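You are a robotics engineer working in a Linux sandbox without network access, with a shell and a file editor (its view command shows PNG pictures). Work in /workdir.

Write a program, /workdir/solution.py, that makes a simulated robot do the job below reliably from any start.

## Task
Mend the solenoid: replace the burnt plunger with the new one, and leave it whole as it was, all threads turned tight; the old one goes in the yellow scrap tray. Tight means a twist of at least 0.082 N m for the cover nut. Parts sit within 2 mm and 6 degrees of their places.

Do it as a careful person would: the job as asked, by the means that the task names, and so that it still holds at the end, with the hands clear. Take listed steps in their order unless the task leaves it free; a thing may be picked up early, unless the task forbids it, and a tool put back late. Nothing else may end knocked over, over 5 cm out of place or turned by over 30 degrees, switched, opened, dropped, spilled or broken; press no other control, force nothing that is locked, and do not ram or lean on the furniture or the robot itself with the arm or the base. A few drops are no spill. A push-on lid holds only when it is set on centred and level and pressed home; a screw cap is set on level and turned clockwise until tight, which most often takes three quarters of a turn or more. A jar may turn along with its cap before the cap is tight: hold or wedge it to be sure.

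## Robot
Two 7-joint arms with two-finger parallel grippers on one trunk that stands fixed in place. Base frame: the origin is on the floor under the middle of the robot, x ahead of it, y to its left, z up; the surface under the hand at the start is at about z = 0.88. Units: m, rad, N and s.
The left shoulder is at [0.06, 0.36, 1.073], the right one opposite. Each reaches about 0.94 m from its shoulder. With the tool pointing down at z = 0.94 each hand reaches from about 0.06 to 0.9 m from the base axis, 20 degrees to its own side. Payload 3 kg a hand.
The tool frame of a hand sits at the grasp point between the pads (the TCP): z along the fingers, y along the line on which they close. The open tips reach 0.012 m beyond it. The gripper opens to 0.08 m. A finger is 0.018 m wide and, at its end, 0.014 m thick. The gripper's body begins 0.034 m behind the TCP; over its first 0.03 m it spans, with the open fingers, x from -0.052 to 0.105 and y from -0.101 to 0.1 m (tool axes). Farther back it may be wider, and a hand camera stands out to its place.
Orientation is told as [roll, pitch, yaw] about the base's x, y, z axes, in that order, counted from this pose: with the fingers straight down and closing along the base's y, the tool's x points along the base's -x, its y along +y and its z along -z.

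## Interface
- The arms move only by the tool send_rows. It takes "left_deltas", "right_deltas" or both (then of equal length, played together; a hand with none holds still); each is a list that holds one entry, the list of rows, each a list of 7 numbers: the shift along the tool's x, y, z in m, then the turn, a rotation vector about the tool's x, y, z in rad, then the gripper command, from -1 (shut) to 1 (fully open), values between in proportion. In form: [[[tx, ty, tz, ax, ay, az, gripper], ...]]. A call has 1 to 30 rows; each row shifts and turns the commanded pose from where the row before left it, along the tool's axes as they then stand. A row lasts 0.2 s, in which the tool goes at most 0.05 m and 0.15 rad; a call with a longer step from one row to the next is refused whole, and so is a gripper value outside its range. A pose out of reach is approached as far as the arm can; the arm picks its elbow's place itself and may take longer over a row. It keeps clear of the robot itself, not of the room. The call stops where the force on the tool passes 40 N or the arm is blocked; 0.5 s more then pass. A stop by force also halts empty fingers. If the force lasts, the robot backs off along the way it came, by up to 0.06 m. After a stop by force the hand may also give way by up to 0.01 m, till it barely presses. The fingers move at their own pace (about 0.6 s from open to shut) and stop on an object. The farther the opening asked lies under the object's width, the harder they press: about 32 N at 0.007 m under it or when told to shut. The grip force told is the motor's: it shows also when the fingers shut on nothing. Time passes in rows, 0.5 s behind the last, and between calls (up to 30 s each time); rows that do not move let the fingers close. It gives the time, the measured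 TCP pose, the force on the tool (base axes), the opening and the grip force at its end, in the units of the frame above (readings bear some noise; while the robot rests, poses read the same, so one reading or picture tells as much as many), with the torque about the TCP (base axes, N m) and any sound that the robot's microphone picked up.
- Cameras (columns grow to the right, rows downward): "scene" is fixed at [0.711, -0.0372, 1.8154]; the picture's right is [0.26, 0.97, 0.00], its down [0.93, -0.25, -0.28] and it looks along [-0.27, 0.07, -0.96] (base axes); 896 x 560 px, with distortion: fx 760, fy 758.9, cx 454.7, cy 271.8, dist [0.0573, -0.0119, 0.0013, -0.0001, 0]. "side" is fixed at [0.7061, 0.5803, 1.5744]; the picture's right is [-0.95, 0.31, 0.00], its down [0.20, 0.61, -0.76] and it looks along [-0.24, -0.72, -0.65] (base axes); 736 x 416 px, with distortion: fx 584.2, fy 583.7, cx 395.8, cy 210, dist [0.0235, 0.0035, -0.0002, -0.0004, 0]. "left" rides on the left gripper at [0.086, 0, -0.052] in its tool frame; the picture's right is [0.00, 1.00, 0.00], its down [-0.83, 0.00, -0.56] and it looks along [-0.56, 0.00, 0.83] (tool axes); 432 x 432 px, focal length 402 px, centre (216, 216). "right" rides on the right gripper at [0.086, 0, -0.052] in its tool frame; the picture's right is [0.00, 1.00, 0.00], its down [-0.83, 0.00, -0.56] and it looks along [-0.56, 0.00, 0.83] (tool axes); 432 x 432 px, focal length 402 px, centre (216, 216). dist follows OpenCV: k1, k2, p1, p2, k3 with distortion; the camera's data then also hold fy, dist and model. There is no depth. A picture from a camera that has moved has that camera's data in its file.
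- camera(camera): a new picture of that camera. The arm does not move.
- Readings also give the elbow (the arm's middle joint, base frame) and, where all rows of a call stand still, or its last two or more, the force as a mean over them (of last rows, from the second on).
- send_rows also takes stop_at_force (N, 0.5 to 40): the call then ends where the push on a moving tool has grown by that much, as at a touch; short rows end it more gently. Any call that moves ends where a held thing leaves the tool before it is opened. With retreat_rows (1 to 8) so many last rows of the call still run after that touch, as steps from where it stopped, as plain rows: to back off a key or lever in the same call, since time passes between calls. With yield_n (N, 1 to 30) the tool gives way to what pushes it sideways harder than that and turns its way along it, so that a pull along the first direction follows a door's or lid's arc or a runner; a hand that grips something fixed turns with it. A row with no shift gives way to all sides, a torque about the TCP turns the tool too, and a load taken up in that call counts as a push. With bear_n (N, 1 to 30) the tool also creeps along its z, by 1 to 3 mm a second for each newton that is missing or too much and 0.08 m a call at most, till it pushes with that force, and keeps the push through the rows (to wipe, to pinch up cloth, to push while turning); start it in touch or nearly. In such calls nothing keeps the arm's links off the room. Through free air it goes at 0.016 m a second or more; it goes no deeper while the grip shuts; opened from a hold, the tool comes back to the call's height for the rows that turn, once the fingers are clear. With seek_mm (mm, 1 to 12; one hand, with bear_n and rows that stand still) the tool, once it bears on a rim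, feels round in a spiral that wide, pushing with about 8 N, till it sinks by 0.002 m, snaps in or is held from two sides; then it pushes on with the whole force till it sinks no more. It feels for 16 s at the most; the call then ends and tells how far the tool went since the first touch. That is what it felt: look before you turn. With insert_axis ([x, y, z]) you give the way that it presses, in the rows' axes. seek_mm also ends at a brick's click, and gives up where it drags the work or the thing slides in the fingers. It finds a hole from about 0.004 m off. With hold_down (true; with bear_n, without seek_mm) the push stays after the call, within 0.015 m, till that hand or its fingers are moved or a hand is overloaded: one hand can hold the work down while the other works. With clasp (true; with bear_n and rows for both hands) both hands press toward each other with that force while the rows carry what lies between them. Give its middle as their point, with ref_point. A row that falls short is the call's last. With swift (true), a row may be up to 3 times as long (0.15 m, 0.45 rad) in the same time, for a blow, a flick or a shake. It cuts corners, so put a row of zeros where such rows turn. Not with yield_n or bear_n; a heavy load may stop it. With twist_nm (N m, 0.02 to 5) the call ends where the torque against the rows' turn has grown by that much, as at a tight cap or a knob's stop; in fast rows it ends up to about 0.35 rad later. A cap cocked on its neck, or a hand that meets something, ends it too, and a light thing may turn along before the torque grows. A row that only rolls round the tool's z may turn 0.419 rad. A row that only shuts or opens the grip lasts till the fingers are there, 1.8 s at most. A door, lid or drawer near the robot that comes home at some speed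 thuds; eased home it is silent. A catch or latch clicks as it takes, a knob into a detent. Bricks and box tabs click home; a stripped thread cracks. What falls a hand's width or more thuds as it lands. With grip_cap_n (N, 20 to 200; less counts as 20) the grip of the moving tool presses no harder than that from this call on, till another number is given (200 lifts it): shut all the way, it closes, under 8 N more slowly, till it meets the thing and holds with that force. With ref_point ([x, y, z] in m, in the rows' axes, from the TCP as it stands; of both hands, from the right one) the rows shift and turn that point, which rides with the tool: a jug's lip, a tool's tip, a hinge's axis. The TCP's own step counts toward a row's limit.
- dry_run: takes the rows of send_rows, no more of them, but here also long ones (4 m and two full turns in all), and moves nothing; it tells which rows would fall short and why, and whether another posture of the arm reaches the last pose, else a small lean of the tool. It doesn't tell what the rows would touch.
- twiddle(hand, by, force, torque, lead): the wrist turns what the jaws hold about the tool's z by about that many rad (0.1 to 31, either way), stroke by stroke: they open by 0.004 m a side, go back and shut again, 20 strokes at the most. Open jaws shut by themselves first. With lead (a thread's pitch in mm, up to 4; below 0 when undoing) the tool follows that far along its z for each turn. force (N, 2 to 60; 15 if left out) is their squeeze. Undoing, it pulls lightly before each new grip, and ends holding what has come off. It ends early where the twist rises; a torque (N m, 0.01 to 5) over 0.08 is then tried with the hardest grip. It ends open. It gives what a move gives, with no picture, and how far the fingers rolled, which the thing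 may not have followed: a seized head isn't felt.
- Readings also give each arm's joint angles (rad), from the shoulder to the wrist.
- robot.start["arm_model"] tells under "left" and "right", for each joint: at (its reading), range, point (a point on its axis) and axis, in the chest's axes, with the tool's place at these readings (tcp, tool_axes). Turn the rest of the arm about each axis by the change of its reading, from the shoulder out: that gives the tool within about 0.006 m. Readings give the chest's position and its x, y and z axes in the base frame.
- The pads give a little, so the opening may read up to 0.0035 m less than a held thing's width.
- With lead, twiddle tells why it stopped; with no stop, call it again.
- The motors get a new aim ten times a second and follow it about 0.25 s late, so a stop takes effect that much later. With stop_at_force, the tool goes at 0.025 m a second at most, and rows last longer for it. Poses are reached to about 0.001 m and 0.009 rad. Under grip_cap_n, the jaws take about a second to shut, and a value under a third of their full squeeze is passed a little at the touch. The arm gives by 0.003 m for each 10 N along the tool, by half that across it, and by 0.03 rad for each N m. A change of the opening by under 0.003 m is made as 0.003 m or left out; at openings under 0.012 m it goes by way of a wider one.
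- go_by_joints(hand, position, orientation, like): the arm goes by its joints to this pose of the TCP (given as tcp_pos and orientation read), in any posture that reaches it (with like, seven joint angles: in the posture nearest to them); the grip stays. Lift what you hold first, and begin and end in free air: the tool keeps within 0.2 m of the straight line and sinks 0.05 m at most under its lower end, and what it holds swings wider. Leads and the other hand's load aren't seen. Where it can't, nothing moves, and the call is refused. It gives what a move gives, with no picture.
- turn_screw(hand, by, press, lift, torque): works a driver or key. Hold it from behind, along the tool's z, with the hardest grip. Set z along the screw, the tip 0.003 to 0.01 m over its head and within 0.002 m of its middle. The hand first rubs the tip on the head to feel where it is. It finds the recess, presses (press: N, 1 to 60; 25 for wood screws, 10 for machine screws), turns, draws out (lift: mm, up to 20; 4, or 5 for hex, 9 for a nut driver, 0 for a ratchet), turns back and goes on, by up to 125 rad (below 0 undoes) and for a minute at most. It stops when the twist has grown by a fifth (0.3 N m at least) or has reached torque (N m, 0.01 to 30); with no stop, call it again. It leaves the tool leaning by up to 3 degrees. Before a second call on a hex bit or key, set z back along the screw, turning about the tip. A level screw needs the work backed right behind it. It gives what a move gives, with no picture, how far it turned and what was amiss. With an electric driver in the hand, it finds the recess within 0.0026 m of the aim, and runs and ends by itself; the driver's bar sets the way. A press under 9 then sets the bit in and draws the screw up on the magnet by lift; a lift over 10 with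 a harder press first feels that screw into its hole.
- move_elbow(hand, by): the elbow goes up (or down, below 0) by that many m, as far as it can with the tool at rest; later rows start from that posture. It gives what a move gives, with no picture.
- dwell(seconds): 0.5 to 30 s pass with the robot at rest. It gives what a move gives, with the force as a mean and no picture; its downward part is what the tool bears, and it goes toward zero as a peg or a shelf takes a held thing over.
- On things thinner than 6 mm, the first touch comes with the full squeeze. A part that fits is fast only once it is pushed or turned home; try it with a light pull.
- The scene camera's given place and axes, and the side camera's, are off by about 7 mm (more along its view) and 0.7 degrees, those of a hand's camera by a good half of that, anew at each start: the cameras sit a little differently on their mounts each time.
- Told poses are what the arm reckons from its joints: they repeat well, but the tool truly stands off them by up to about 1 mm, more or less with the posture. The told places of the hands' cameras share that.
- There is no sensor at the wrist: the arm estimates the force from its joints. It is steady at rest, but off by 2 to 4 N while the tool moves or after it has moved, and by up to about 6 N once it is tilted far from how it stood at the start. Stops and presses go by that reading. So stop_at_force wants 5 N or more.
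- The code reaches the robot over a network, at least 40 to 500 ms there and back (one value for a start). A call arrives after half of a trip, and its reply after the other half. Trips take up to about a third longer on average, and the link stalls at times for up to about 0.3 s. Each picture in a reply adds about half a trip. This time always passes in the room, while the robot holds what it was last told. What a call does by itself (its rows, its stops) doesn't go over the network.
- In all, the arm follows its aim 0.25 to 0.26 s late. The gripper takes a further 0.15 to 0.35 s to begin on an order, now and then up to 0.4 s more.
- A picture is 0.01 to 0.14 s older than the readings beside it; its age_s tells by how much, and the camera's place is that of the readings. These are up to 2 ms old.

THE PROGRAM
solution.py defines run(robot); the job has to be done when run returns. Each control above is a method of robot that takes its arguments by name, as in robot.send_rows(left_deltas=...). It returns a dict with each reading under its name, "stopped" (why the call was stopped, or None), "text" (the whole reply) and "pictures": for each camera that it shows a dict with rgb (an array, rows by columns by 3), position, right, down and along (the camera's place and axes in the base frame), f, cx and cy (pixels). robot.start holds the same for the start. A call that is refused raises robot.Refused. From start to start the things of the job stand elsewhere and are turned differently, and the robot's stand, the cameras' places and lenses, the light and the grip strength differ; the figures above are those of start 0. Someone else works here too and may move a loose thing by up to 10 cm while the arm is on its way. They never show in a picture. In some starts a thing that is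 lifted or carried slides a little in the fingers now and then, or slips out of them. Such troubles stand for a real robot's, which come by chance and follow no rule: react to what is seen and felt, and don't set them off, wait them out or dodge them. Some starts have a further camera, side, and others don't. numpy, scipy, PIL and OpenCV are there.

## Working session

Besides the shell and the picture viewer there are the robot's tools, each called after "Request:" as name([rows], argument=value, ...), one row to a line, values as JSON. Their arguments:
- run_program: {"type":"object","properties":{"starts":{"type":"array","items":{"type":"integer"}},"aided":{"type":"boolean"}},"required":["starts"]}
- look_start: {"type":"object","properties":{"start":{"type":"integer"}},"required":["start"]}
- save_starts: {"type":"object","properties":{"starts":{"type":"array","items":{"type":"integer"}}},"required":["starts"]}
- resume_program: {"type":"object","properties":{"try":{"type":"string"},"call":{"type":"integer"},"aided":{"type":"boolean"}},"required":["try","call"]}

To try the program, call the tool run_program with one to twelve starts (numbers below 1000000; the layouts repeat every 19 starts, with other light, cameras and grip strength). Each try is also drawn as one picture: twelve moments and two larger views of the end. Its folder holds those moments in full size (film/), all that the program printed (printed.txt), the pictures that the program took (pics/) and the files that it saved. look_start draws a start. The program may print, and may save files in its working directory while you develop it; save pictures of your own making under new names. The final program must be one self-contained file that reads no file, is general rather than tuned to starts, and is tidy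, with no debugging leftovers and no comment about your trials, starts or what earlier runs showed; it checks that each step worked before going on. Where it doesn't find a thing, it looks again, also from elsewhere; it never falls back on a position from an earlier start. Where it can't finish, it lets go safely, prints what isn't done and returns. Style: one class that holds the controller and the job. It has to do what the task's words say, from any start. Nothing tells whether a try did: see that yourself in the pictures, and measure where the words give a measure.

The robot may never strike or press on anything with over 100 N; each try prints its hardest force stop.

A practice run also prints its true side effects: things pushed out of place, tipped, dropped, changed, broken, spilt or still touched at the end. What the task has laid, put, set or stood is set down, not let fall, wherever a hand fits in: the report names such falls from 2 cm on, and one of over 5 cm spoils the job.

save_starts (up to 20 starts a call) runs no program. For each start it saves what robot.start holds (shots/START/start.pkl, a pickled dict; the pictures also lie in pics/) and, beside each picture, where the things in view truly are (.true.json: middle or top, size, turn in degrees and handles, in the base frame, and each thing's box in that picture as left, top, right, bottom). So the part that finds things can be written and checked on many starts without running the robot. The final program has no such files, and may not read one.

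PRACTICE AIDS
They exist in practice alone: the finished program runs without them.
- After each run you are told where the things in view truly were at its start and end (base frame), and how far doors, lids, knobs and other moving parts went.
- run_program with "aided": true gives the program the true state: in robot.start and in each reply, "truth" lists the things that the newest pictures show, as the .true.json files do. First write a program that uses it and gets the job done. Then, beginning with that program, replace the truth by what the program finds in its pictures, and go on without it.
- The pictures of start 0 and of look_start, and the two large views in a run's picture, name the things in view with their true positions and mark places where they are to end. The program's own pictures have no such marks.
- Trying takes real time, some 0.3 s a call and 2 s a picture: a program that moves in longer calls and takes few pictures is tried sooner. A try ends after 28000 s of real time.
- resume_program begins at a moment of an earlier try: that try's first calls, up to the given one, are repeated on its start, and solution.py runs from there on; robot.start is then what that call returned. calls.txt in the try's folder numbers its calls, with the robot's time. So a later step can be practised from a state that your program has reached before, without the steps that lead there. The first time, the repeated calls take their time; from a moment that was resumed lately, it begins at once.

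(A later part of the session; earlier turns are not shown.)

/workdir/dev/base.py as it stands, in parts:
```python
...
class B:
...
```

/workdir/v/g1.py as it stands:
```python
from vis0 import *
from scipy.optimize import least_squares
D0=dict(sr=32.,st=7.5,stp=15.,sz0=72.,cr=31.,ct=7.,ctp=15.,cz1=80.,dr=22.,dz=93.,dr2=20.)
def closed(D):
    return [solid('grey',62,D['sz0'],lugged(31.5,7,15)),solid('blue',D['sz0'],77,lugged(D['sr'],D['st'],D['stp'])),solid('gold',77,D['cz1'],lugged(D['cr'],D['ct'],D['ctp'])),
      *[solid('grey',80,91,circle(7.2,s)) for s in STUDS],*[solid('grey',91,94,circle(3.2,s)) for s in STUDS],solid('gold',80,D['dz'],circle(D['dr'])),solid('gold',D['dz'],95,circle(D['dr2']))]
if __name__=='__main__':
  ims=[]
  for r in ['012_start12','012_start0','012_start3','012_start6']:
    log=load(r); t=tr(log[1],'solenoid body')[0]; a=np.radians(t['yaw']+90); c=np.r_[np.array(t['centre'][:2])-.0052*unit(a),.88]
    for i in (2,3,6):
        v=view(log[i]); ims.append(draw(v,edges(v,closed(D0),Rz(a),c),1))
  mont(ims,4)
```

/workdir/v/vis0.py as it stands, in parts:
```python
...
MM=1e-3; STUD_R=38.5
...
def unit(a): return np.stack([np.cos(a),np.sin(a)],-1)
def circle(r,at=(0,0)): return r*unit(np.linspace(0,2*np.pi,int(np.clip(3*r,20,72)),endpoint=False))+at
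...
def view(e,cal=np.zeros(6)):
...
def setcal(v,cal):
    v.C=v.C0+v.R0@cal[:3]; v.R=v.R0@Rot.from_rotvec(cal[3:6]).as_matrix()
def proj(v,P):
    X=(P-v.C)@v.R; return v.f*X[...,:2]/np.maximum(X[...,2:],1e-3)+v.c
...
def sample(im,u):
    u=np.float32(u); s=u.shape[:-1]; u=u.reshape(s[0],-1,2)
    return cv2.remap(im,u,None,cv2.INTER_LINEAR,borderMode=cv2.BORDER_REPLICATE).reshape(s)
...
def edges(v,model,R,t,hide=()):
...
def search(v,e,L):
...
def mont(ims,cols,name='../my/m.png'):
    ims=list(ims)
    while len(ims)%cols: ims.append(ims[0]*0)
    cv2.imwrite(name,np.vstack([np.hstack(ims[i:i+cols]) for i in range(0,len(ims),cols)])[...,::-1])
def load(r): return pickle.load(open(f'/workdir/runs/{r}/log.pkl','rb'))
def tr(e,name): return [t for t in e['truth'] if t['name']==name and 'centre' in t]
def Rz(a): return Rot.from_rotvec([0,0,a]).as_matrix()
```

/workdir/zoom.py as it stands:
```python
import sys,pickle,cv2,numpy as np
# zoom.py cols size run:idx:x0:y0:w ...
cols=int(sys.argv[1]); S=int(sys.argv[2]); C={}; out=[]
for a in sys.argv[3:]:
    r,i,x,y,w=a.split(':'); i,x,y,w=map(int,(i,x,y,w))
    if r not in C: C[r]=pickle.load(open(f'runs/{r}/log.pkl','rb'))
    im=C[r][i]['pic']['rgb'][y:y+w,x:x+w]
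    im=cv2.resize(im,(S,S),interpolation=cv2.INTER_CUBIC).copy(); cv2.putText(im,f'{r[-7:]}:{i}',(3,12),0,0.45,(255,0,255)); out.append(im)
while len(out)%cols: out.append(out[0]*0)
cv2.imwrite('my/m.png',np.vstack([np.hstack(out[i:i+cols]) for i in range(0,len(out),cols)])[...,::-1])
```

View /workdir/my/m.png

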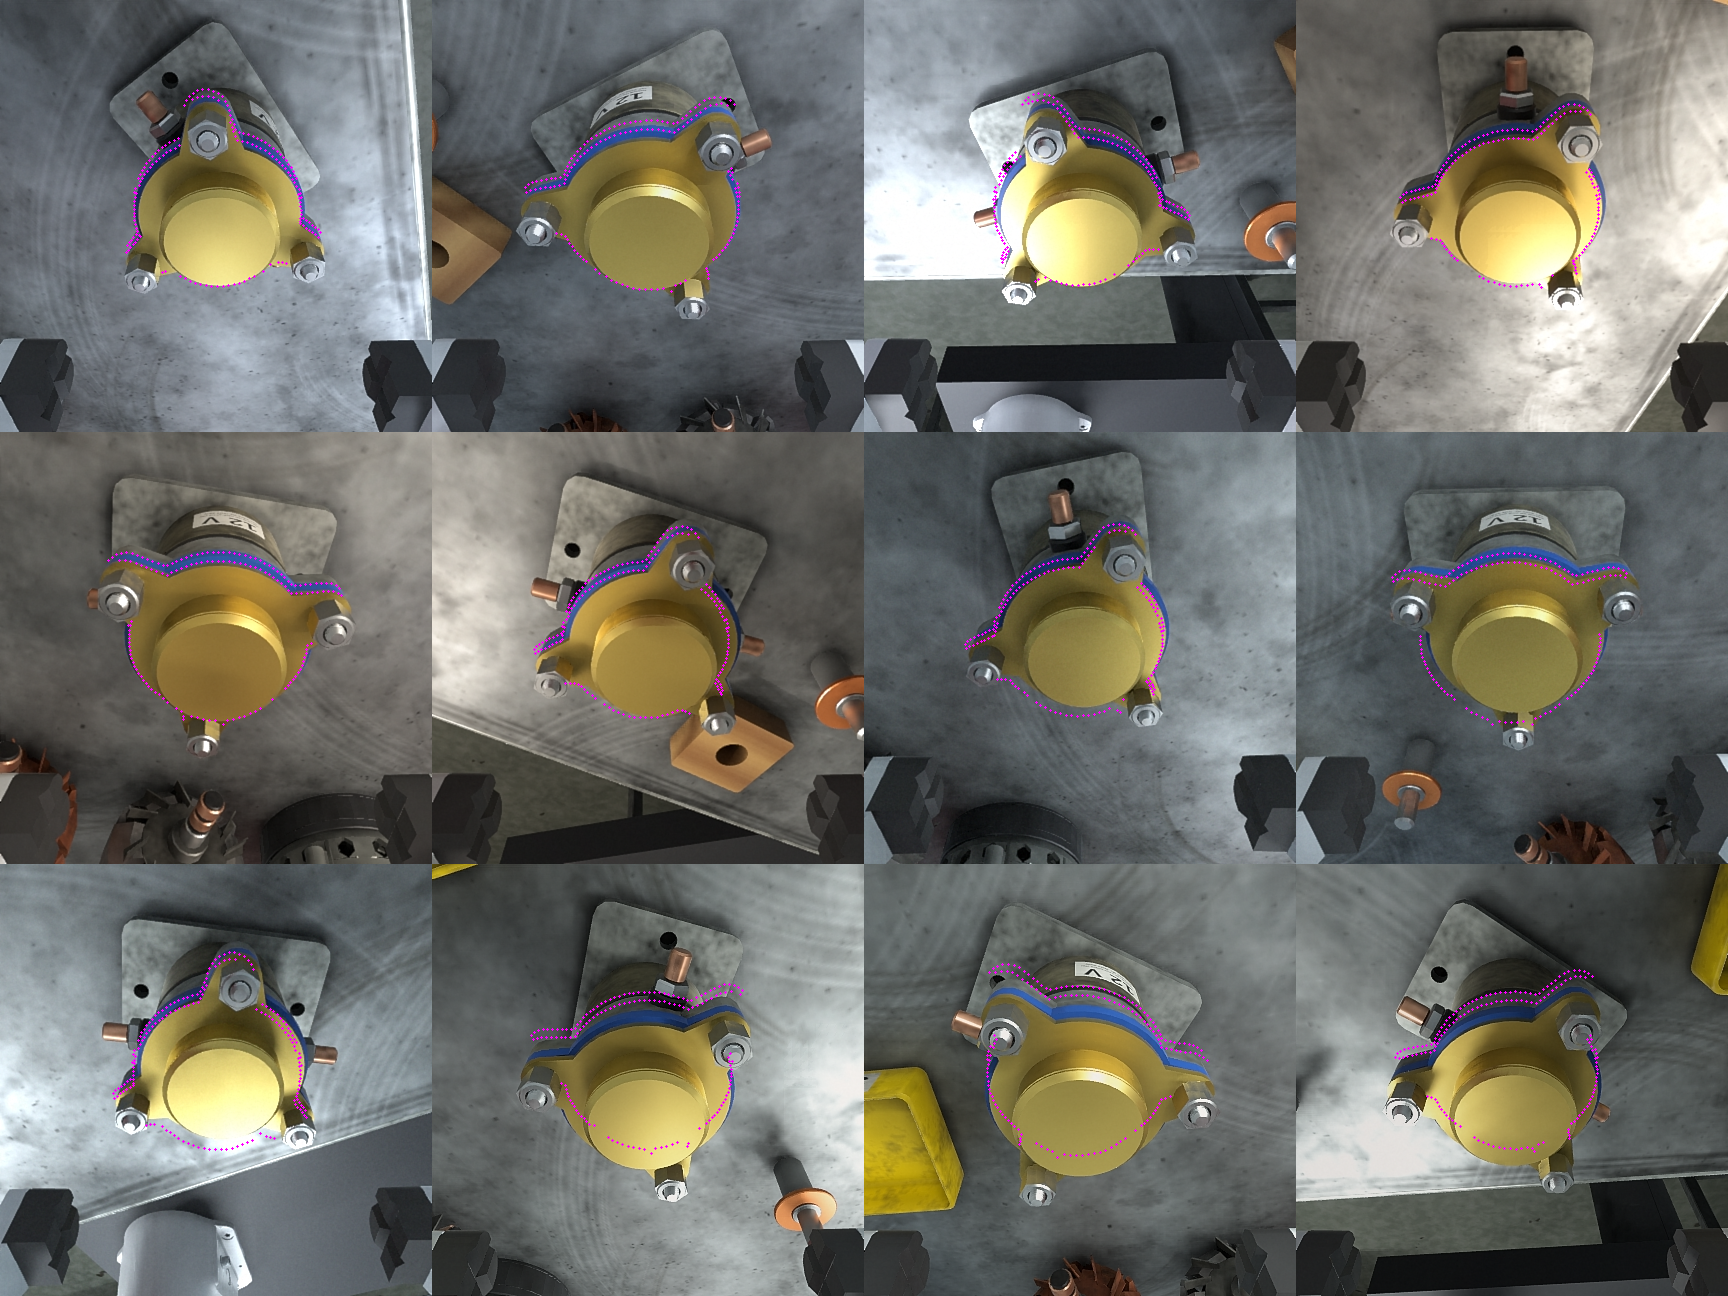

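```bash
cd /workdir/v && cat >> vis0.py <<'E'
def jac(v,P,n):
    X=(P-v.C)@v.R
    return (v.f/X[:,2:]*np.c_[n,-(n*X[:,:2]).sum(1)/X[:,2]])@v.R.T
def fit(views,model,R,t,sig,cal=None,Ls=(8,5,3,2,2),calsig=(.005,)*3+(.01,)*3,hide=(),verbose=False):
    t0=t.copy(); Ri=R.copy()
    for L in Ls:
        D=[]; tot=0
        for v in views:
            if cal is not None: setcal(v,cal)
            for e in edges(v,model,R,t,hide):
                s,ok=search(v,e,L); tot+=len(s); D.append((v,e.P[ok],(e.u+s[:,None]*e.n)[ok],e.n[ok]))
        if not D: return None
        for it in range(3):
            J=[];r=[]
            for v,P,u,n in D:
                if cal is not None: setcal(v,cal)
                W=P@R.T+t; g=jac(v,W,n); r.append(((u-proj(v,W))*n).sum(1))
                J.append(np.c_[g,np.cross(W-t,g),-g@v.R0,-np.cross(W-v.C,g)@v.R0])
            J=np.vstack(J); r=np.concatenate(r); w=1/(1+(r/(.25*L))**2)**2/.7**2
            m=6 if cal is None else 12; J=J[:,:m]
            pr=1/np.r_[sig,calsig][:m]**2; x=np.r_[t-t0,Rot.from_matrix(R@Ri.T).as_rotvec(),cal if cal is not None else []]
            H=(J.T*w)@J+np.diag(pr); d=np.linalg.solve(H,J.T@(w*r)-pr*x)
            t=t+d[:3]; R=Rot.from_rotvec(d[3:6]).as_matrix()@R
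            if cal is not None: cal=cal+d[6:]
    if cal is not None:
        for v in views: setcal(v,cal)
    return NS(R=R,t=t,cal=cal,share=(np.abs(r)<1).sum()/tot,n=tot,rms=np.sqrt(np.mean(r[np.abs(r)<1.5]**2)),sd=np.sqrt(np.diag(np.linalg.inv(H))),yaw=np.arctan2(R[1,0],R[0,0]))
UP=np.array([.02,.02,.02,1e-4,1e-4,.2])
RUNS=['012_start%d'%i for i in (0,3,5,6,7,8,12,14,17,18)]
def body(e):
    t=tr(e,'solenoid body')[0]; a=np.radians(t['yaw']+90); return Rz(a),np.r_[np.array(t['centre'][:2])-.0052*unit(a),.88]
E
cat > g2.py <<'E'
from g1 import *
import time
np.set_printoptions(precision=2,suppress=True,linewidth=170)
def dims(sets,make,D,keys,sig=(.0005,)*3+(.002,)*3):
    # sets: list of [view,R,t]; each view has its own small pose freedom
    for it in range(5):
        M=make(D); Ms=[make({**D,k:D[k]+.05}) for k in keys]; H=np.eye(len(keys))*.3; b=np.zeros(len(keys)); rs=[]
        for S in sets:
            v,R,t=S; o=fit([v],M,R,t,np.array(sig),Ls=(3,2)); J=[];K=[];r=[]
            for e in edges(v,M,o.R,o.t):
                s,ok=search(v,e,3 if it<2 else 2); W=e.P@o.R.T+o.t; g=jac(v,W,e.n); k,li=e.key
                dP=[(np.c_[m[k-1].loops[li][e.idx],np.where(e.facing,*m[k-1].z)]-e.P)/.05 if len(m[k-1].loops[li])==len(M[k-1].loops[li]) else e.P*np.nan for m in Ms]
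                K.append(np.stack([((d@o.R.T)*g).sum(1) for d in dP],1)[ok]); J.append(np.c_[g,np.cross(W-o.t,g)][ok]); r.append(s[ok])
            J,K,r=np.vstack(J),np.vstack(K),np.concatenate(r); w=1/(1+(r/(1.5 if it<2 else .7))**2)**2/.5; rs.append(r)
            pr=1/np.array(sig)**2; x=np.r_[o.t-t,Rot.from_matrix(o.R@R.T).as_rotvec()]
            A=np.linalg.inv((J.T*w)@J+np.diag(pr)); B=(K.T*w)@J
            H+=(K.T*w)@K-B@A@B.T; b+=K.T@(w*r)-B@A@(J.T@(w*r)-pr*x)
        d=np.linalg.solve(H,b); D={**D,**{k:D[k]+x for k,x in zip(keys,d)}}
    r=np.concatenate(rs); print({k:round(float(D[k]),2) for k in keys},'mad',np.median(abs(r)).round(3)); return D
if __name__=='__main__':
  import vis0
  vis0.circle=lambda r,at=(0,0): r*unit(np.linspace(0,2*np.pi,64,endpoint=False))+at
  import g1; g1.circle=vis0.circle
  V={r:[view(e) for e in load(r)[1:8]] for r in RUNS}; D=D0; cals={}
  for rep in range(3):
    sets=[]
    for r in RUNS:
        R,t=body(NS(**{}).__dict__|{'truth':V[r][0].truth})
        o=fit(V[r],closed(D),R,t,UP,cal=cals.get(r,np.zeros(6)),Ls=(25,15,8,5,3,2,2) if rep==0 else (5,3,2,2)); cals[r]=o.cal
        if rep==2: print(r,'cal',o.cal[:3]*1e3,np.degrees(o.cal[3:]),'dt',(o.t-t)*1e3,'share %.2f rms %.2f'%(o.share,o.rms),o.sd*1e3)
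        sets+=[[v,o.R,o.t] for v in V[r][1:]]
    D=dims(sets,closed,D,list(D))
  pickle.dump(cals,open('cals.pkl','wb'))
E
time python3 g2.py
```

```text
{'sr': 32.79, 'st': 7.3, 'stp': 23.2, 'sz0': 71.99, 'cr': 30.73, 'ct': 7.28, 'ctp': 19.72, 'cz1': 79.89, 'dr': 22.34, 'dz': 91.29, 'dr2': 19.23} mad 0.235
{'sr': 32.88, 'st': 7.36, 'stp': 23.31, 'sz0': 71.93, 'cr': 30.83, 'ct': 7.36, 'ctp': 19.77, 'cz1': 79.82, 'dr': 22.43, 'dz': 90.88, 'dr2': 19.28} mad 0.232
012_start0 cal [-1.66 -1.45  2.89] [-0.19  0.07 -0.02] dt [-0.17 -1.54 -1.41] share 0.84 rms 0.50 [0.02 0.02 0.12 0.1  0.1  3.26 0.11 0.11 0.13 0.49 0.69 3.01]
012_start3 cal [-1.88  2.21 -3.34] [-0.13 -0.12  0.65] dt [ 0.39  0.07 -0.06] share 0.87 rms 0.50 [0.02 0.02 0.13 0.1  0.1  3.78 0.12 0.11 0.13 0.49 0.76 3.6 ]
012_start5 cal [-0.5   1.69 -5.48] [-0.41  0.08  1.1 ] dt [ 0.5   0.72 -0.55] share 0.69 rms 0.61 [0.03 0.02 0.14 0.1  0.1  4.22 0.11 0.13 0.15 0.62 0.63 4.2 ]
012_start6 cal [-1.34 -6.12  2.71] [0.28 0.44 0.08] dt [ 0.79  0.51 -0.  ] share 0.90 rms 0.41 [0.02 0.02 0.11 0.1  0.1  3.16 0.11 0.11 0.12 0.52 0.68 2.95]
012_start7 cal [-1.32  3.47  6.61] [-0.11 -0.42 -0.01] dt [-0.39 -0.03 -0.13] share 0.88 rms 0.45 [0.02 0.02 0.11 0.1  0.1  3.31 0.1  0.11 0.11 0.55 0.68 3.21]
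012_start8 cal [-1.99 -1.65  1.32] [0.36 0.52 0.11] dt [-0.25 -0.4  -0.77] share 0.68 rms 0.57 [0.02 0.02 0.16 0.1  0.1  3.97 0.11 0.13 0.16 0.57 0.68 3.99]
012_start12 cal [-0.73 -2.32 -3.44] [-0.14 -0.03 -0.65] dt [-0.24 -0.69 -0.74] share 0.84 rms 0.50 [0.02 0.02 0.12 0.1  0.1  3.34 0.11 0.11 0.13 0.53 0.67 3.15]
012_start14 cal [ 2.19 -1.64  8.68] [ 0.41  0.29 -0.11] dt [-0.29  0.02 -0.61] share 0.86 rms 0.49 [0.02 0.02 0.11 0.1  0.1  3.28 0.1  0.1  0.11 0.52 0.66 3.12]
012_start17 cal [2.81 1.37 6.83] [ 0.05 -0.32  0.21] dt [-0.85  0.6  -1.63] share 0.91 rms 0.44 [0.02 0.02 0.11 0.1  0.1  3.3  0.1  0.1  0.11 0.49 0.68 3.13]
012_start18 cal [-1.28  6.7   1.89] [-0.16  0.13  0.51] dt [-0.3   0.44  0.14] share 0.86 rms 0.50 [0.02 0.02 0.11 0.1  0.1  3.58 0.11 0.1  0.12 0.49 0.73 3.36]
{'sr': 32.97, 'st': 7.45, 'stp': 23.13, 'sz0': 71.93, 'cr': 30.9, 'ct': 7.41, 'ctp': 19.71, 'cz1': 79.83, 'dr': 22.56, 'dz': 90.7, 'dr2': 19.38} mad 0.224
real	0m15.340s
user	0m15.001s
sys	0m0.617s
```

```bash
cd /workdir/v && cat > g3.py <<'E'
from g1 import *
np.set_printoptions(precision=2,suppress=True,linewidth=170)
cals=pickle.load(open('cals.pkl','rb')); ims=[]
for r in RUNS[1:]:
    log=load(r); e=[e for e in log if e['tag']=='far stud'][0]; v=view(e,cals[r])
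    im=cv2.resize(v.raw[320:432,100:332],None,fx=2.5,fy=2.5,interpolation=cv2.INTER_CUBIC)
    for s in(-1,1):
        for P in ([.009,s*v.gap/2,.012],[.009,s*(v.gap/2+.014),.012]):
            u=proj(v,v.tR@np.array(P)+v.tp); cv2.circle(im,tuple(np.int32((u+.5-[100,320])*2.5)),2,(255,0,255),-1)
    ims.append(im)
    # tip row from the far survey picture
    out=[]
    for s in(-1,1):
        u=proj(v,v.tR@np.array([.009,s*(v.gap/2+.006),.012])+v.tp); rows=np.arange(-8,8.1,.25)
        U=u+np.stack(np.broadcast_arrays(np.arange(-8,9)[:,None],rows[None]),-1); g=np.abs(np.diff(sample(v.im.mean(2),U),axis=1)).mean(0); j=g.argmax(); w=g[max(j-5,0):j+6]; out.append((w*(rows[:-1]+.125)[max(j-5,0):j+6]).sum()/w.sum())
    print(r,np.round(out,2))
mont(ims,3)
E
python3 g3.py
```

```text
012_start3 [6.4  6.24]
012_start5 [-1.13  0.41]
012_start6 [-1.16 -1.34]
012_start7 [5.66 5.  ]
012_start8 [4.2  4.51]
012_start12 [ 2.77 -0.88]
012_start14 [-0.71 -1.19]
012_start17 [-1.25 -1.21]
012_start18 [4.58 5.64]
```

View /workdir/my/m.png

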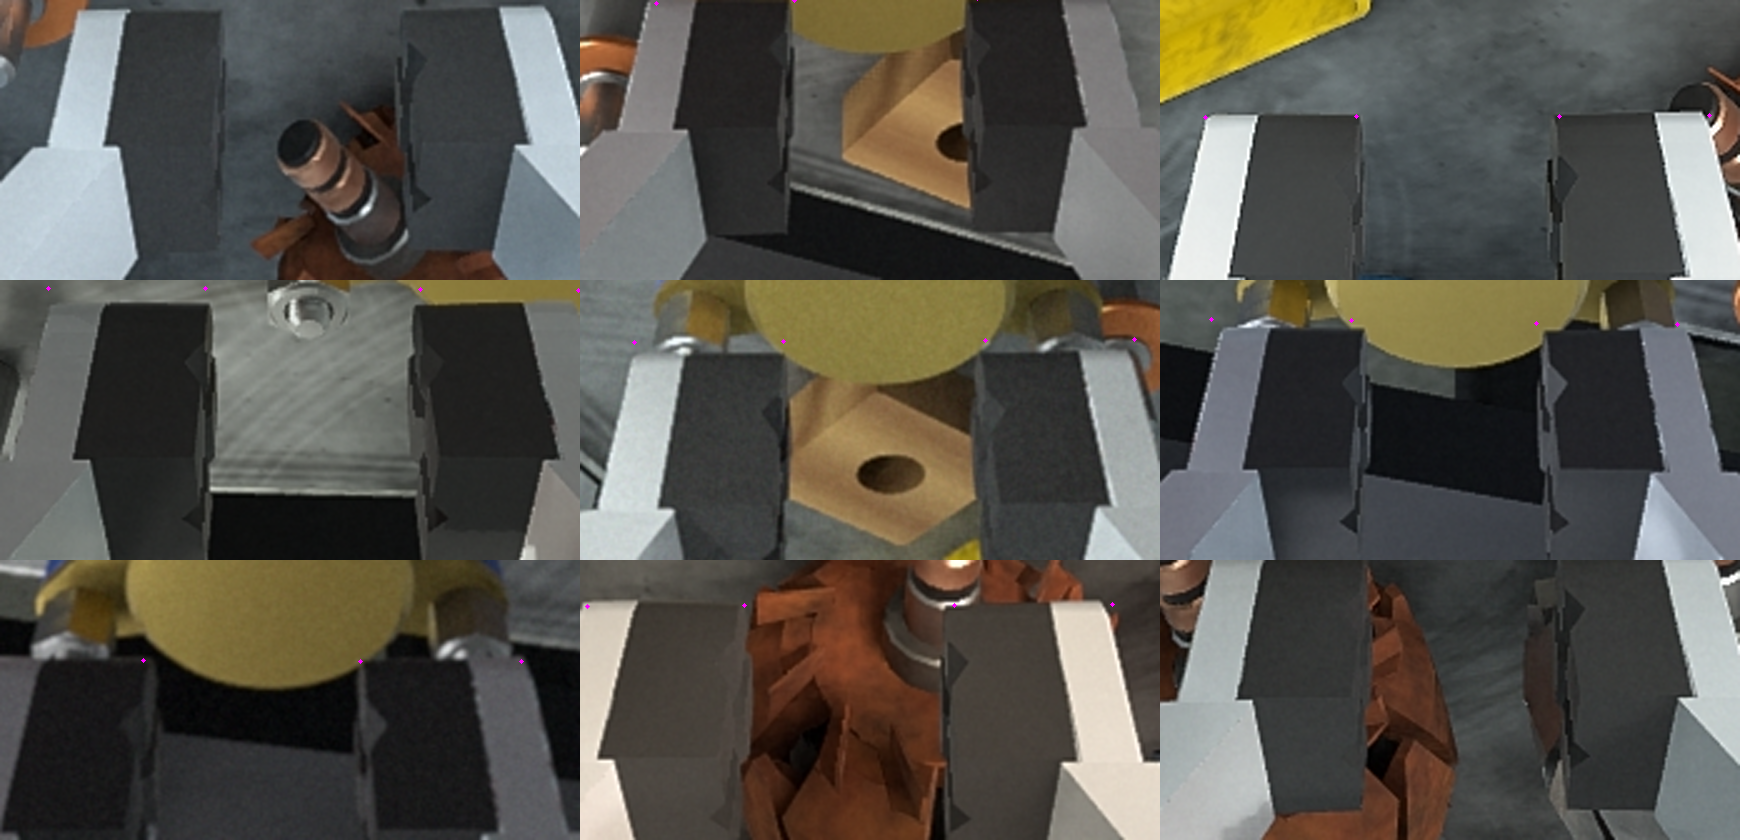

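```bash
cd /workdir && python3 zoom.py 4 420 012_start6:3:0:312:120 012_start6:50:30:312:120 012_start6:58:90:312:120 012_start6:22:110:312:120 012_start5:3:312:312:120 012_start5:50:280:312:120 012_start5:58:230:312:120 012_start5:22:200:312:120; python3 -c "
import pickle
for r in (6,5,14):
  log=pickle.load(open('runs/012_start%d/log.pkl'%r,'rb'))
  print([log[i]['read']['left_finger_gap'] for i in (1,2,3,4,14,15,16,50,51,58,59,22)], log[3]['pic']['f'])
"
```

```text
[0.08, 0.08, 0.08, 0.08, 0.019, 0.019, 0.019, 0.0525, 0.0525, 0.026, 0.026, 0.0115] 401.8
[0.08, 0.08, 0.08, 0.08, 0.0186, 0.0186, 0.0186, 0.0524, 0.0524, 0.0262, 0.0262, 0.0115] 401.8
[0.0801, 0.0801, 0.0801, 0.0801, 0.0188, 0.0188, 0.0188, 0.0524, 0.0524, 0.0263, 0.0263, 0.0115] 401.8
```

View /workdir/my/m.png

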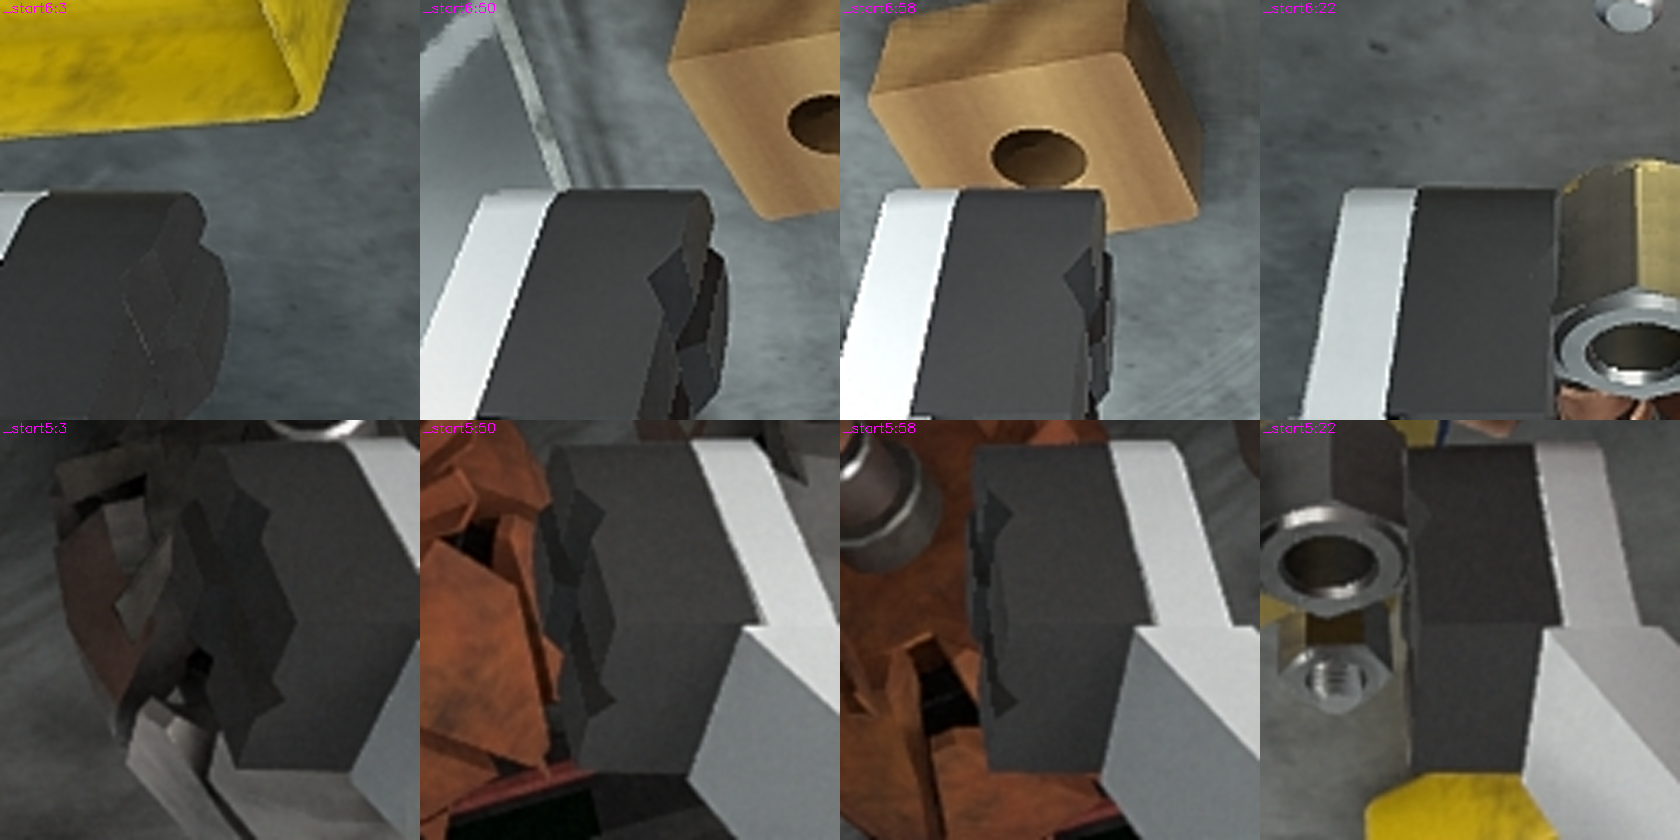

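```bash
cd /workdir/v && cat > g4.py <<'E'
from g1 import *
from scipy.optimize import least_squares
import scipy.sparse as sp
np.set_printoptions(precision=2,suppress=True,linewidth=170)
cals=pickle.load(open('cals.pkl','rb'))
D=dict(sr=33.,st=7.5,stp=23.1,sz0=72.,cr=31.,ct=7.5,ctp=19.7,cz1=80.,dr=22.5,dz=91.,dr2=19.4)
def fpts(gap,F):
    P=[];N=[]
    for s in(-1,1):
        P+=[[.009,s*(gap/2+(F[0]+F[2]*z)*MM),z*MM] for z in np.linspace(-4,7,10)]; N+=[[0,s,0]]*10
        P+=[[.009,s*(gap/2+y*MM),F[1]*MM] for y in np.linspace(3,12,10)]; N+=[[0,0,1]]*10
    return np.array(P),np.array(N,float)
def fmeas(v,F,L):
    P,N=fpts(v.gap,F); W=P@v.tR.T+v.tp; u=proj(v,W); T=np.cross(N,[1,0,0])@v.tR.T; d=proj(v,W+T*1e-4)-u; n=np.c_[d[:,1],-d[:,0]]/np.linalg.norm(d,axis=1,keepdims=True)
    n*=np.sign(((proj(v,W+N@v.tR.T*1e-4)-u)*n).sum(1))[:,None]
    s=np.arange(-L-1,L+1.01,.5); I=sample(cv2.GaussianBlur(v.im.mean(2),(0,0),.7),u[:,None]+s[:,None]*n[:,None]); g=I[:,4:]-I[:,:-4]
    g=np.where(N[:,2:]>0,abs(g),g); j=np.clip(g.argmax(1),1,g.shape[1]-2); r=np.arange(len(j)); a,b,c=g[r,j-1],g[r,j],g[r,j+1]
    o=s[2:-2][j]+.25*np.clip((a-c)/np.minimum(a-2*b+c,-1e-6),-1,1)
    return u+o[:,None]*n,n,(b>12)&((u>8)&(u<424)).all(1)
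F=np.array([9.5,11.6,0]); data={}
for r in RUNS[1:]:
    log=load(r); V=[view(e) for e in log[1:8]+log[14:16]]; X=[view(e) for e in log if e['tag'] in('far solenoid cover','over solenoid cover','left solenoid cover','far arc shield','left arc shield','left cover nut')]
    R,t=body(log[1]); o=fit(V,closed(D),R,t,UP,cal=cals[r],Ls=(5,3,2,2)); S=[]
    for v in V:
        q=fit([v],closed(D),o.R,o.t,np.array([.001]*3+[.003]*3),Ls=(4,2)); E=edges(v,closed(D),q.R,q.t); Z=[search(v,e,2) for e in E]
        S.append([np.vstack(x) for x in zip(*[(e.P[ok],(e.u+s[:,None]*e.n)[ok],e.n[ok]) for e,(s,ok) in zip(E,Z)])])
    data[r]=NS(V=V,X=X,S=S,x=np.r_[o.cal*1e3,o.t*1e3,o.yaw*1e3,np.zeros(6*len(V))],t=t)
def res(x,d,F):
    cal=x[:6]*MM; out=[x[:3]/4,x[3:6]/5,x[10:]/np.tile([.3]*3+[1.5]*3,len(d.V))]
    for v in d.V+d.X: setcal(v,cal)
    for i,(v,(P,u,n)) in enumerate(zip(d.V,d.S)):
        e=x[10+6*i:16+6*i]*MM; R=Rot.from_rotvec(e[3:]).as_matrix()@Rz(x[9]*MM); out.append(((u-proj(v,(P-[0,0,.08])@R.T+[0,0,.08]+x[6:9]*MM+e[:3]))*n).sum(1)/1.0)
    for v,(u,n,ok) in zip(d.V+d.X,d.M): out.append(((u-proj(v,fpts(v.gap,F)[0]@v.tR.T+v.tp))*n).sum(1)[ok]/.7)
    return np.concatenate(out)
for L in(10,4,2):
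    H=np.zeros((3,3)); b=np.zeros(3)
    for r,d in data.items():
        for v in d.V+d.X: setcal(v,d.x[:6]*MM)
        d.M=[fmeas(v,F,L) for v in d.V+d.X]
        for it in range(3):
            r0=res(d.x,d,F); J=np.stack([(res(d.x+e*.01,d,F)-r0)/.01 for e in np.eye(len(d.x))],1); w=1/(1+(r0/(L*.6))**2)**2; w[:len(d.x)-4]=1
            A=np.linalg.inv((J.T*w)@J); d.x=d.x-A@(J.T@(w*r0))
        r0=res(d.x,d,F); K=np.stack([(res(d.x,d,F+e*.01)-r0)/.01 for e in np.eye(3)],1); B=(K.T*w)@J
        H+=(K.T*w)@K-B@A@B.T; b+=K.T@(w*r0)-B@A@(J.T@(w*r0))
        nf=sum(m[2].sum() for m in d.M)
        if L==2: print(r,'cal',d.x[:3],np.degrees(d.x[3:6]*MM),'dt',d.x[6:9]-d.t*1e3,'finger mad %.2f'%(np.median(abs(r0[-nf:]))*.7),'view off',d.x[10:].reshape(-1,6).std(0),'sd',np.sqrt(np.diag(A))[:6])
    F=F-np.linalg.solve(H,b); print(F,np.sqrt(np.diag(np.linalg.inv(H))))
cals.update({r:d.x[:6]*MM for r,d in data.items()}); pickle.dump(cals,open('cals2.pkl','wb'))
E
time python3 g4.py
```

```text
[ 9.31 12.43  0.  ] [0.01 0.27 0.  ]
[ 9.22 12.14 -0.  ] [0.01 0.28 0.  ]
012_start3 cal [-2.88  0.59 -3.43] [-0.45  0.15  0.48] dt [ 0.44 -0.09 -1.15] finger mad 0.94 view off [0.36 0.24 0.23 0.12 0.36 0.16] sd [0.14 0.12 0.06 1.16 1.26 0.63]
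012_start5 cal [-2.35  0.48 -5.93] [-0.72  0.55  0.18] dt [ 0.75  1.02 -0.97] finger mad 0.82 view off [0.34 0.46 0.22 0.17 0.28 0.51] sd [0.13 0.12 0.06 1.17 1.12 0.58]
012_start6 cal [-0.92 -6.45  1.91] [0.21 0.31 0.16] dt [ 0.81  0.48 -0.12] finger mad 0.98 view off [0.11 0.16 0.11 0.26 0.22 0.37] sd [0.16 0.12 0.07 1.17 1.37 0.72]
012_start7 cal [-0.76  2.37  7.13] [-0.21 -0.55  0.3 ] dt [-0.24  0.01 -1.78] finger mad 0.74 view off [0.21 0.24 0.24 0.17 0.2  0.16] sd [0.14 0.14 0.11 1.29 1.3  0.96]
012_start8 cal [-1.26 -4.64  0.73] [-0.55  0.31  0.13] dt [ 0.02 -0.29 -1.16] finger mad 0.69 view off [0.52 0.61 0.35 0.42 0.38 0.39] sd [0.14 0.11 0.06 1.17 1.23 0.64]
012_start12 cal [ 1.02 -4.06 -3.92] [-0.58 -0.51 -0.03] dt [ 0.07 -0.71 -1.18] finger mad 0.80 view off [0.59 0.4  0.23 0.2  0.59 0.38] sd [0.14 0.12 0.06 1.18 1.19 0.59]
012_start14 cal [ 3.04 -3.75  8.71] [-0.13  0.03  0.26] dt [ 0.04  0.   -1.51] finger mad 0.77 view off [0.43 0.28 0.27 0.17 0.53 0.27] sd [0.13 0.11 0.07 1.17 1.21 0.84]
012_start17 cal [3.7  0.37 5.71] [-0.26 -0.55 -0.02] dt [-0.82  0.61 -1.73] finger mad 0.79 view off [0.26 0.29 0.3  0.31 0.15 0.26] sd [0.14 0.1  0.06 1.12 1.29 0.66]
012_start18 cal [-2.11  5.    2.18] [-0.43  0.37  0.42] dt [-0.11  0.4  -1.41] finger mad 0.66 view off [0.25 0.23 0.2  0.11 0.31 0.22] sd [0.14 0.11 0.07 1.16 1.29 0.63]
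[ 9.13 11.85 -0.  ] [0.02 0.28 0.  ]
real	0m13.274s
user	0m20.250s
sys	0m0.779s
```

```bash
cd /workdir/v && sed -e 's/P+=\[\[.009,s\*(gap\/2+(F\[0\]/P+=[[F[3]*MM,s*(gap\/2+(F[0]/' -e 's/P+=\[\[.009,s\*(gap\/2+y/P+=[[F[3]*MM,s*(gap\/2+y/' -e 's/F=np.array(\[9.5,11.6,0\])/F=np.array([9.1,11.6,0,9,0])/' -e 's/np.eye(3)/np.eye(5)/; s/np.zeros((3,3))/np.zeros((5,5))/; s/b=np.zeros(3)/b=np.zeros(5)/' -e 's/for L in(10,4,2)/for L in(10,5,4,3,3,2.5,2)/' -e 's/(P-\[0,0,.08\])@R.T/(1+F[4]*.01)*(P-[0,0,.08])@R.T/' -e 's/    F=F-np.linalg.solve(H,b); print(F,/    F=F-np.linalg.solve(H,b); print(list(F.round(3)),/' g4.py > g5.py && time python3 g5.py
```

```text
[np.float64(9.334), np.float64(10.563), np.float64(0.005), np.float64(9.012), np.float64(1.104)] [0.01 0.33 0.   0.13 0.12]
[np.float64(9.408), np.float64(10.354), np.float64(0.003), np.float64(8.904), np.float64(1.163)] [0.02 0.34 0.   0.13 0.13]
[np.float64(9.43), np.float64(10.54), np.float64(0.001), np.float64(8.82), np.float64(1.141)] [0.02 0.34 0.   0.13 0.13]
[np.float64(9.438), np.float64(10.804), np.float64(-0.0), np.float64(8.743), np.float64(1.116)] [0.02 0.34 0.   0.13 0.13]
[np.float64(9.444), np.float64(10.925), np.float64(-0.001), np.float64(8.708), np.float64(1.105)] [0.02 0.34 0.   0.13 0.13]
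[np.float64(9.451), np.float64(10.972), np.float64(-0.001), np.float64(8.676), np.float64(1.098)] [0.02 0.34 0.   0.14 0.13]
012_start3 cal [-2.79  1.78 -5.24] [-0.18  0.12  0.53] dt [ 0.44 -0.11 -0.77] finger mad 0.89 view off [0.24 0.21 0.14 0.2  0.32 0.14] sd [0.14 0.12 0.06 1.16 1.24 0.6 ]
012_start5 cal [-2.47  1.82 -7.74] [-0.38  0.55  0.08] dt [ 0.59  0.93 -0.7 ] finger mad 0.68 view off [0.18 0.48 0.14 0.15 0.31 0.49] sd [0.13 0.12 0.06 1.16 1.09 0.54]
012_start6 cal [-0.9  -5.54  0.05] [0.4  0.3  0.16] dt [0.82 0.48 0.36] finger mad 1.00 view off [0.16 0.14 0.14 0.25 0.24 0.36] sd [0.16 0.12 0.07 1.17 1.37 0.7 ]
012_start7 cal [-0.73  3.04  4.9 ] [-0.14 -0.58  0.25] dt [-0.35 -0.09 -0.97] finger mad 0.72 view off [0.17 0.19 0.12 0.18 0.24 0.12] sd [0.14 0.14 0.11 1.29 1.29 0.85]
012_start8 cal [-1.03 -3.48 -1.  ] [-0.23  0.21  0.21] dt [-0.09 -0.46 -0.9 ] finger mad 0.66 view off [0.33 0.49 0.31 0.33 0.14 0.31] sd [0.14 0.11 0.06 1.15 1.21 0.63]
012_start12 cal [ 1.16 -2.84 -5.88] [-0.28 -0.57  0.05] dt [-0.12 -0.76 -0.77] finger mad 0.76 view off [0.28 0.38 0.14 0.21 0.25 0.31] sd [0.14 0.12 0.06 1.17 1.16 0.56]
012_start14 cal [ 3.13 -2.67  6.91] [0.16 0.   0.28] dt [-0.13 -0.03 -1.11] finger mad 0.86 view off [0.19 0.21 0.18 0.14 0.31 0.15] sd [0.14 0.11 0.07 1.16 1.22 0.87]
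012_start17 cal [3.73 1.55 3.99] [ 0.   -0.55 -0.02] dt [-0.83  0.6  -1.34] finger mad 0.74 view off [0.14 0.24 0.17 0.27 0.19 0.24] sd [0.14 0.1  0.06 1.11 1.27 0.64]
012_start18 cal [-2.02  6.01  0.3 ] [-0.24  0.3   0.49] dt [-0.14  0.37 -0.91] finger mad 0.53 view off [0.16 0.22 0.11 0.16 0.32 0.22] sd [0.14 0.11 0.06 1.14 1.28 0.62]
[np.float64(9.459), np.float64(11.012), np.float64(-0.002), np.float64(8.636), np.float64(1.091)] [0.02 0.35 0.   0.14 0.13]
real	0m28.246s
user	0m46.698s
sys	0m0.546s
```

```bash
cd /workdir/v && cat >> g5.py <<'E'
for r in ('012_start6','012_start3'):
  d=data[r]
  for v,(u,n,ok) in zip(d.V+d.X,d.M):
    e=((u-proj(v,fpts(v.gap,F)[0]@v.tR.T+v.tp))*n).sum(1); e[~ok]=np.nan
    print(v.gap,np.nanmedian(e.reshape(4,10),1),(v.C0-v.tp)@v.tR*1e3,(v.tR.T@v.R0)[:,2].round(4).tolist())
E
python3 g5.py 2>/dev/null | tail -34
```

```text
0.08 [  nan -1.67   nan -0.49] [ 86.38  -0.84 -52.13] [-0.5616, -0.0006, 0.8274]
0.019 [-0.13 -0.07 -0.15 -0.08] [ 87.01   0.01 -51.7 ] [-0.5635, -0.0008, 0.8261]
0.019 [-1.71 -0.12  1.73 -0.39] [ 87.18   0.42 -52.06] [-0.5623, -0.0002, 0.8269]
0.0225 [  nan -1.68  1.73 -1.71] [ 86.42   0.52 -51.83] [-0.5643, 0.0008, 0.8256]
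0.0225 [  nan -1.68  1.73 -1.71] [ 86.29   0.63 -51.73] [-0.5629, 0.0003, 0.8266]
0.0225 [  nan -1.67  1.73 -1.71] [ 86.54   0.73 -51.94] [-0.5627, 0.0002, 0.8267]
0.0525 [ 1.28 -0.3  -0.93 -0.69] [ 87.21  -0.1  -51.87] [-0.564, -0.0011, 0.8258]
0.0525 [-0.13  1.67  0.48  1.27] [ 87.06   0.05 -51.54] [-0.5618, 0.0003, 0.8273]
0.054 [0.47 1.82 0.76 1.78] [ 87.07  -0.03 -51.27] [-0.5625, 0.0005, 0.8268]
0.026 [1.79 0.14  nan 0.03] [ 86.16  -0.65 -51.  ] [-0.5635, -0.0016, 0.8261]
0.0305 [-0.61  0.26 -0.24  0.18] [ 86.81  -0.01 -51.67] [-0.562, 0.0004, 0.8271]
0.03 [1.38 1.82 0.38 1.79] [ 87.22  -0.08 -51.37] [-0.5608, -0.0001, 0.8279]
0.0537 [ 1.03  0.1  -0.78 -0.26] [ 86.81  -0.18 -51.97] [-0.5608, -0.0, 0.8279]
0.0537 [ 1.85  1.77 -1.76  1.78] [ 86.81  -0.37 -51.37] [-0.5614, -0.0006, 0.8276]
0.08 [-1.71 -0.71   nan -1.26] [ 85.98   0.66 -51.6 ] [-0.5625, 0.0012, 0.8268]
0.08 [ 1.73 -1.49   nan -1.79] [ 85.98   0.21 -51.74] [-0.5619, -0.0019, 0.8272]
0.08 [-0.04  0.16   nan  0.61] [ 86.29  -0.05 -51.4 ] [-0.5628, 0.0038, 0.8266]
0.08 [ 1.79  1.06   nan -1.08] [ 86.51  -0.53 -51.98] [-0.5601, 0.0038, 0.8284]
0.08 [1.79 1.1   nan 0.92] [ 87.02   0.12 -51.57] [-0.5623, 0.0016, 0.8269]
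0.08 [  nan -0.44   nan -0.75] [ 86.63  -0.97 -51.8 ] [-0.5627, 0.0032, 0.8267]
0.08 [ nan 0.26  nan 0.24] [ 86.88  -0.25 -51.7 ] [-0.564, -0.0012, 0.8257]
0.0186 [-0.58 -1.67 -1.05 -1.74] [ 85.97   0.48 -51.4 ] [-0.5659, -0.0001, 0.8245]
0.0186 [-1.81 -0.43  1.51 -0.71] [ 86.07   0.94 -51.34] [-0.5626, 0.001, 0.8267]
0.0215 [-0.73 -1.67 -0.2  -1.74] [ 86.03   0.46 -51.7 ] [-0.5626, 0.0016, 0.8268]
0.0215 [ 0.35 -1.66 -1.31 -1.74] [ 85.93   0.18 -52.17] [-0.5615, 0.002, 0.8275]
0.0215 [-0.79 -1.67 -0.03 -1.74] [ 86.16   0.56 -51.93] [-0.5627, 0.0011, 0.8266]
0.0516 [0.43 0.92 0.56 0.2 ] [ 87.03   0.07 -51.45] [-0.5647, 0.0042, 0.8253]
0.0516 [-0.57  1.86  1.41  1.74] [ 86.91   0.72 -50.93] [-0.5627, 0.002, 0.8267]
0.0542 [0.1  1.31 0.21 0.69] [ 86.58   0.52 -51.33] [-0.5627, 0.0013, 0.8267]
0.0264 [0.25 1.83 0.31 1.38] [ 87.09   0.51 -51.3 ] [-0.5637, 0.0011, 0.826]
0.0299 [ 0.49  0.06 -0.82 -0.63] [ 86.65   0.26 -51.86] [-0.5619, 0.0021, 0.8272]
0.0302 [-0.9  -0.84  0.1  -1.41] [ 86.57   0.62 -52.1 ] [-0.5616, 0.0015, 0.8274]
0.0542 [ 0.68  1.86 -0.14  1.72] [ 86.78   0.48 -51.2 ] [-0.5615, 0.0007, 0.8275]
0.0542 [-1.38  1.86  1.76  0.88] [ 86.85   1.04 -51.5 ] [-0.5615, 0.0012, 0.8275]
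```

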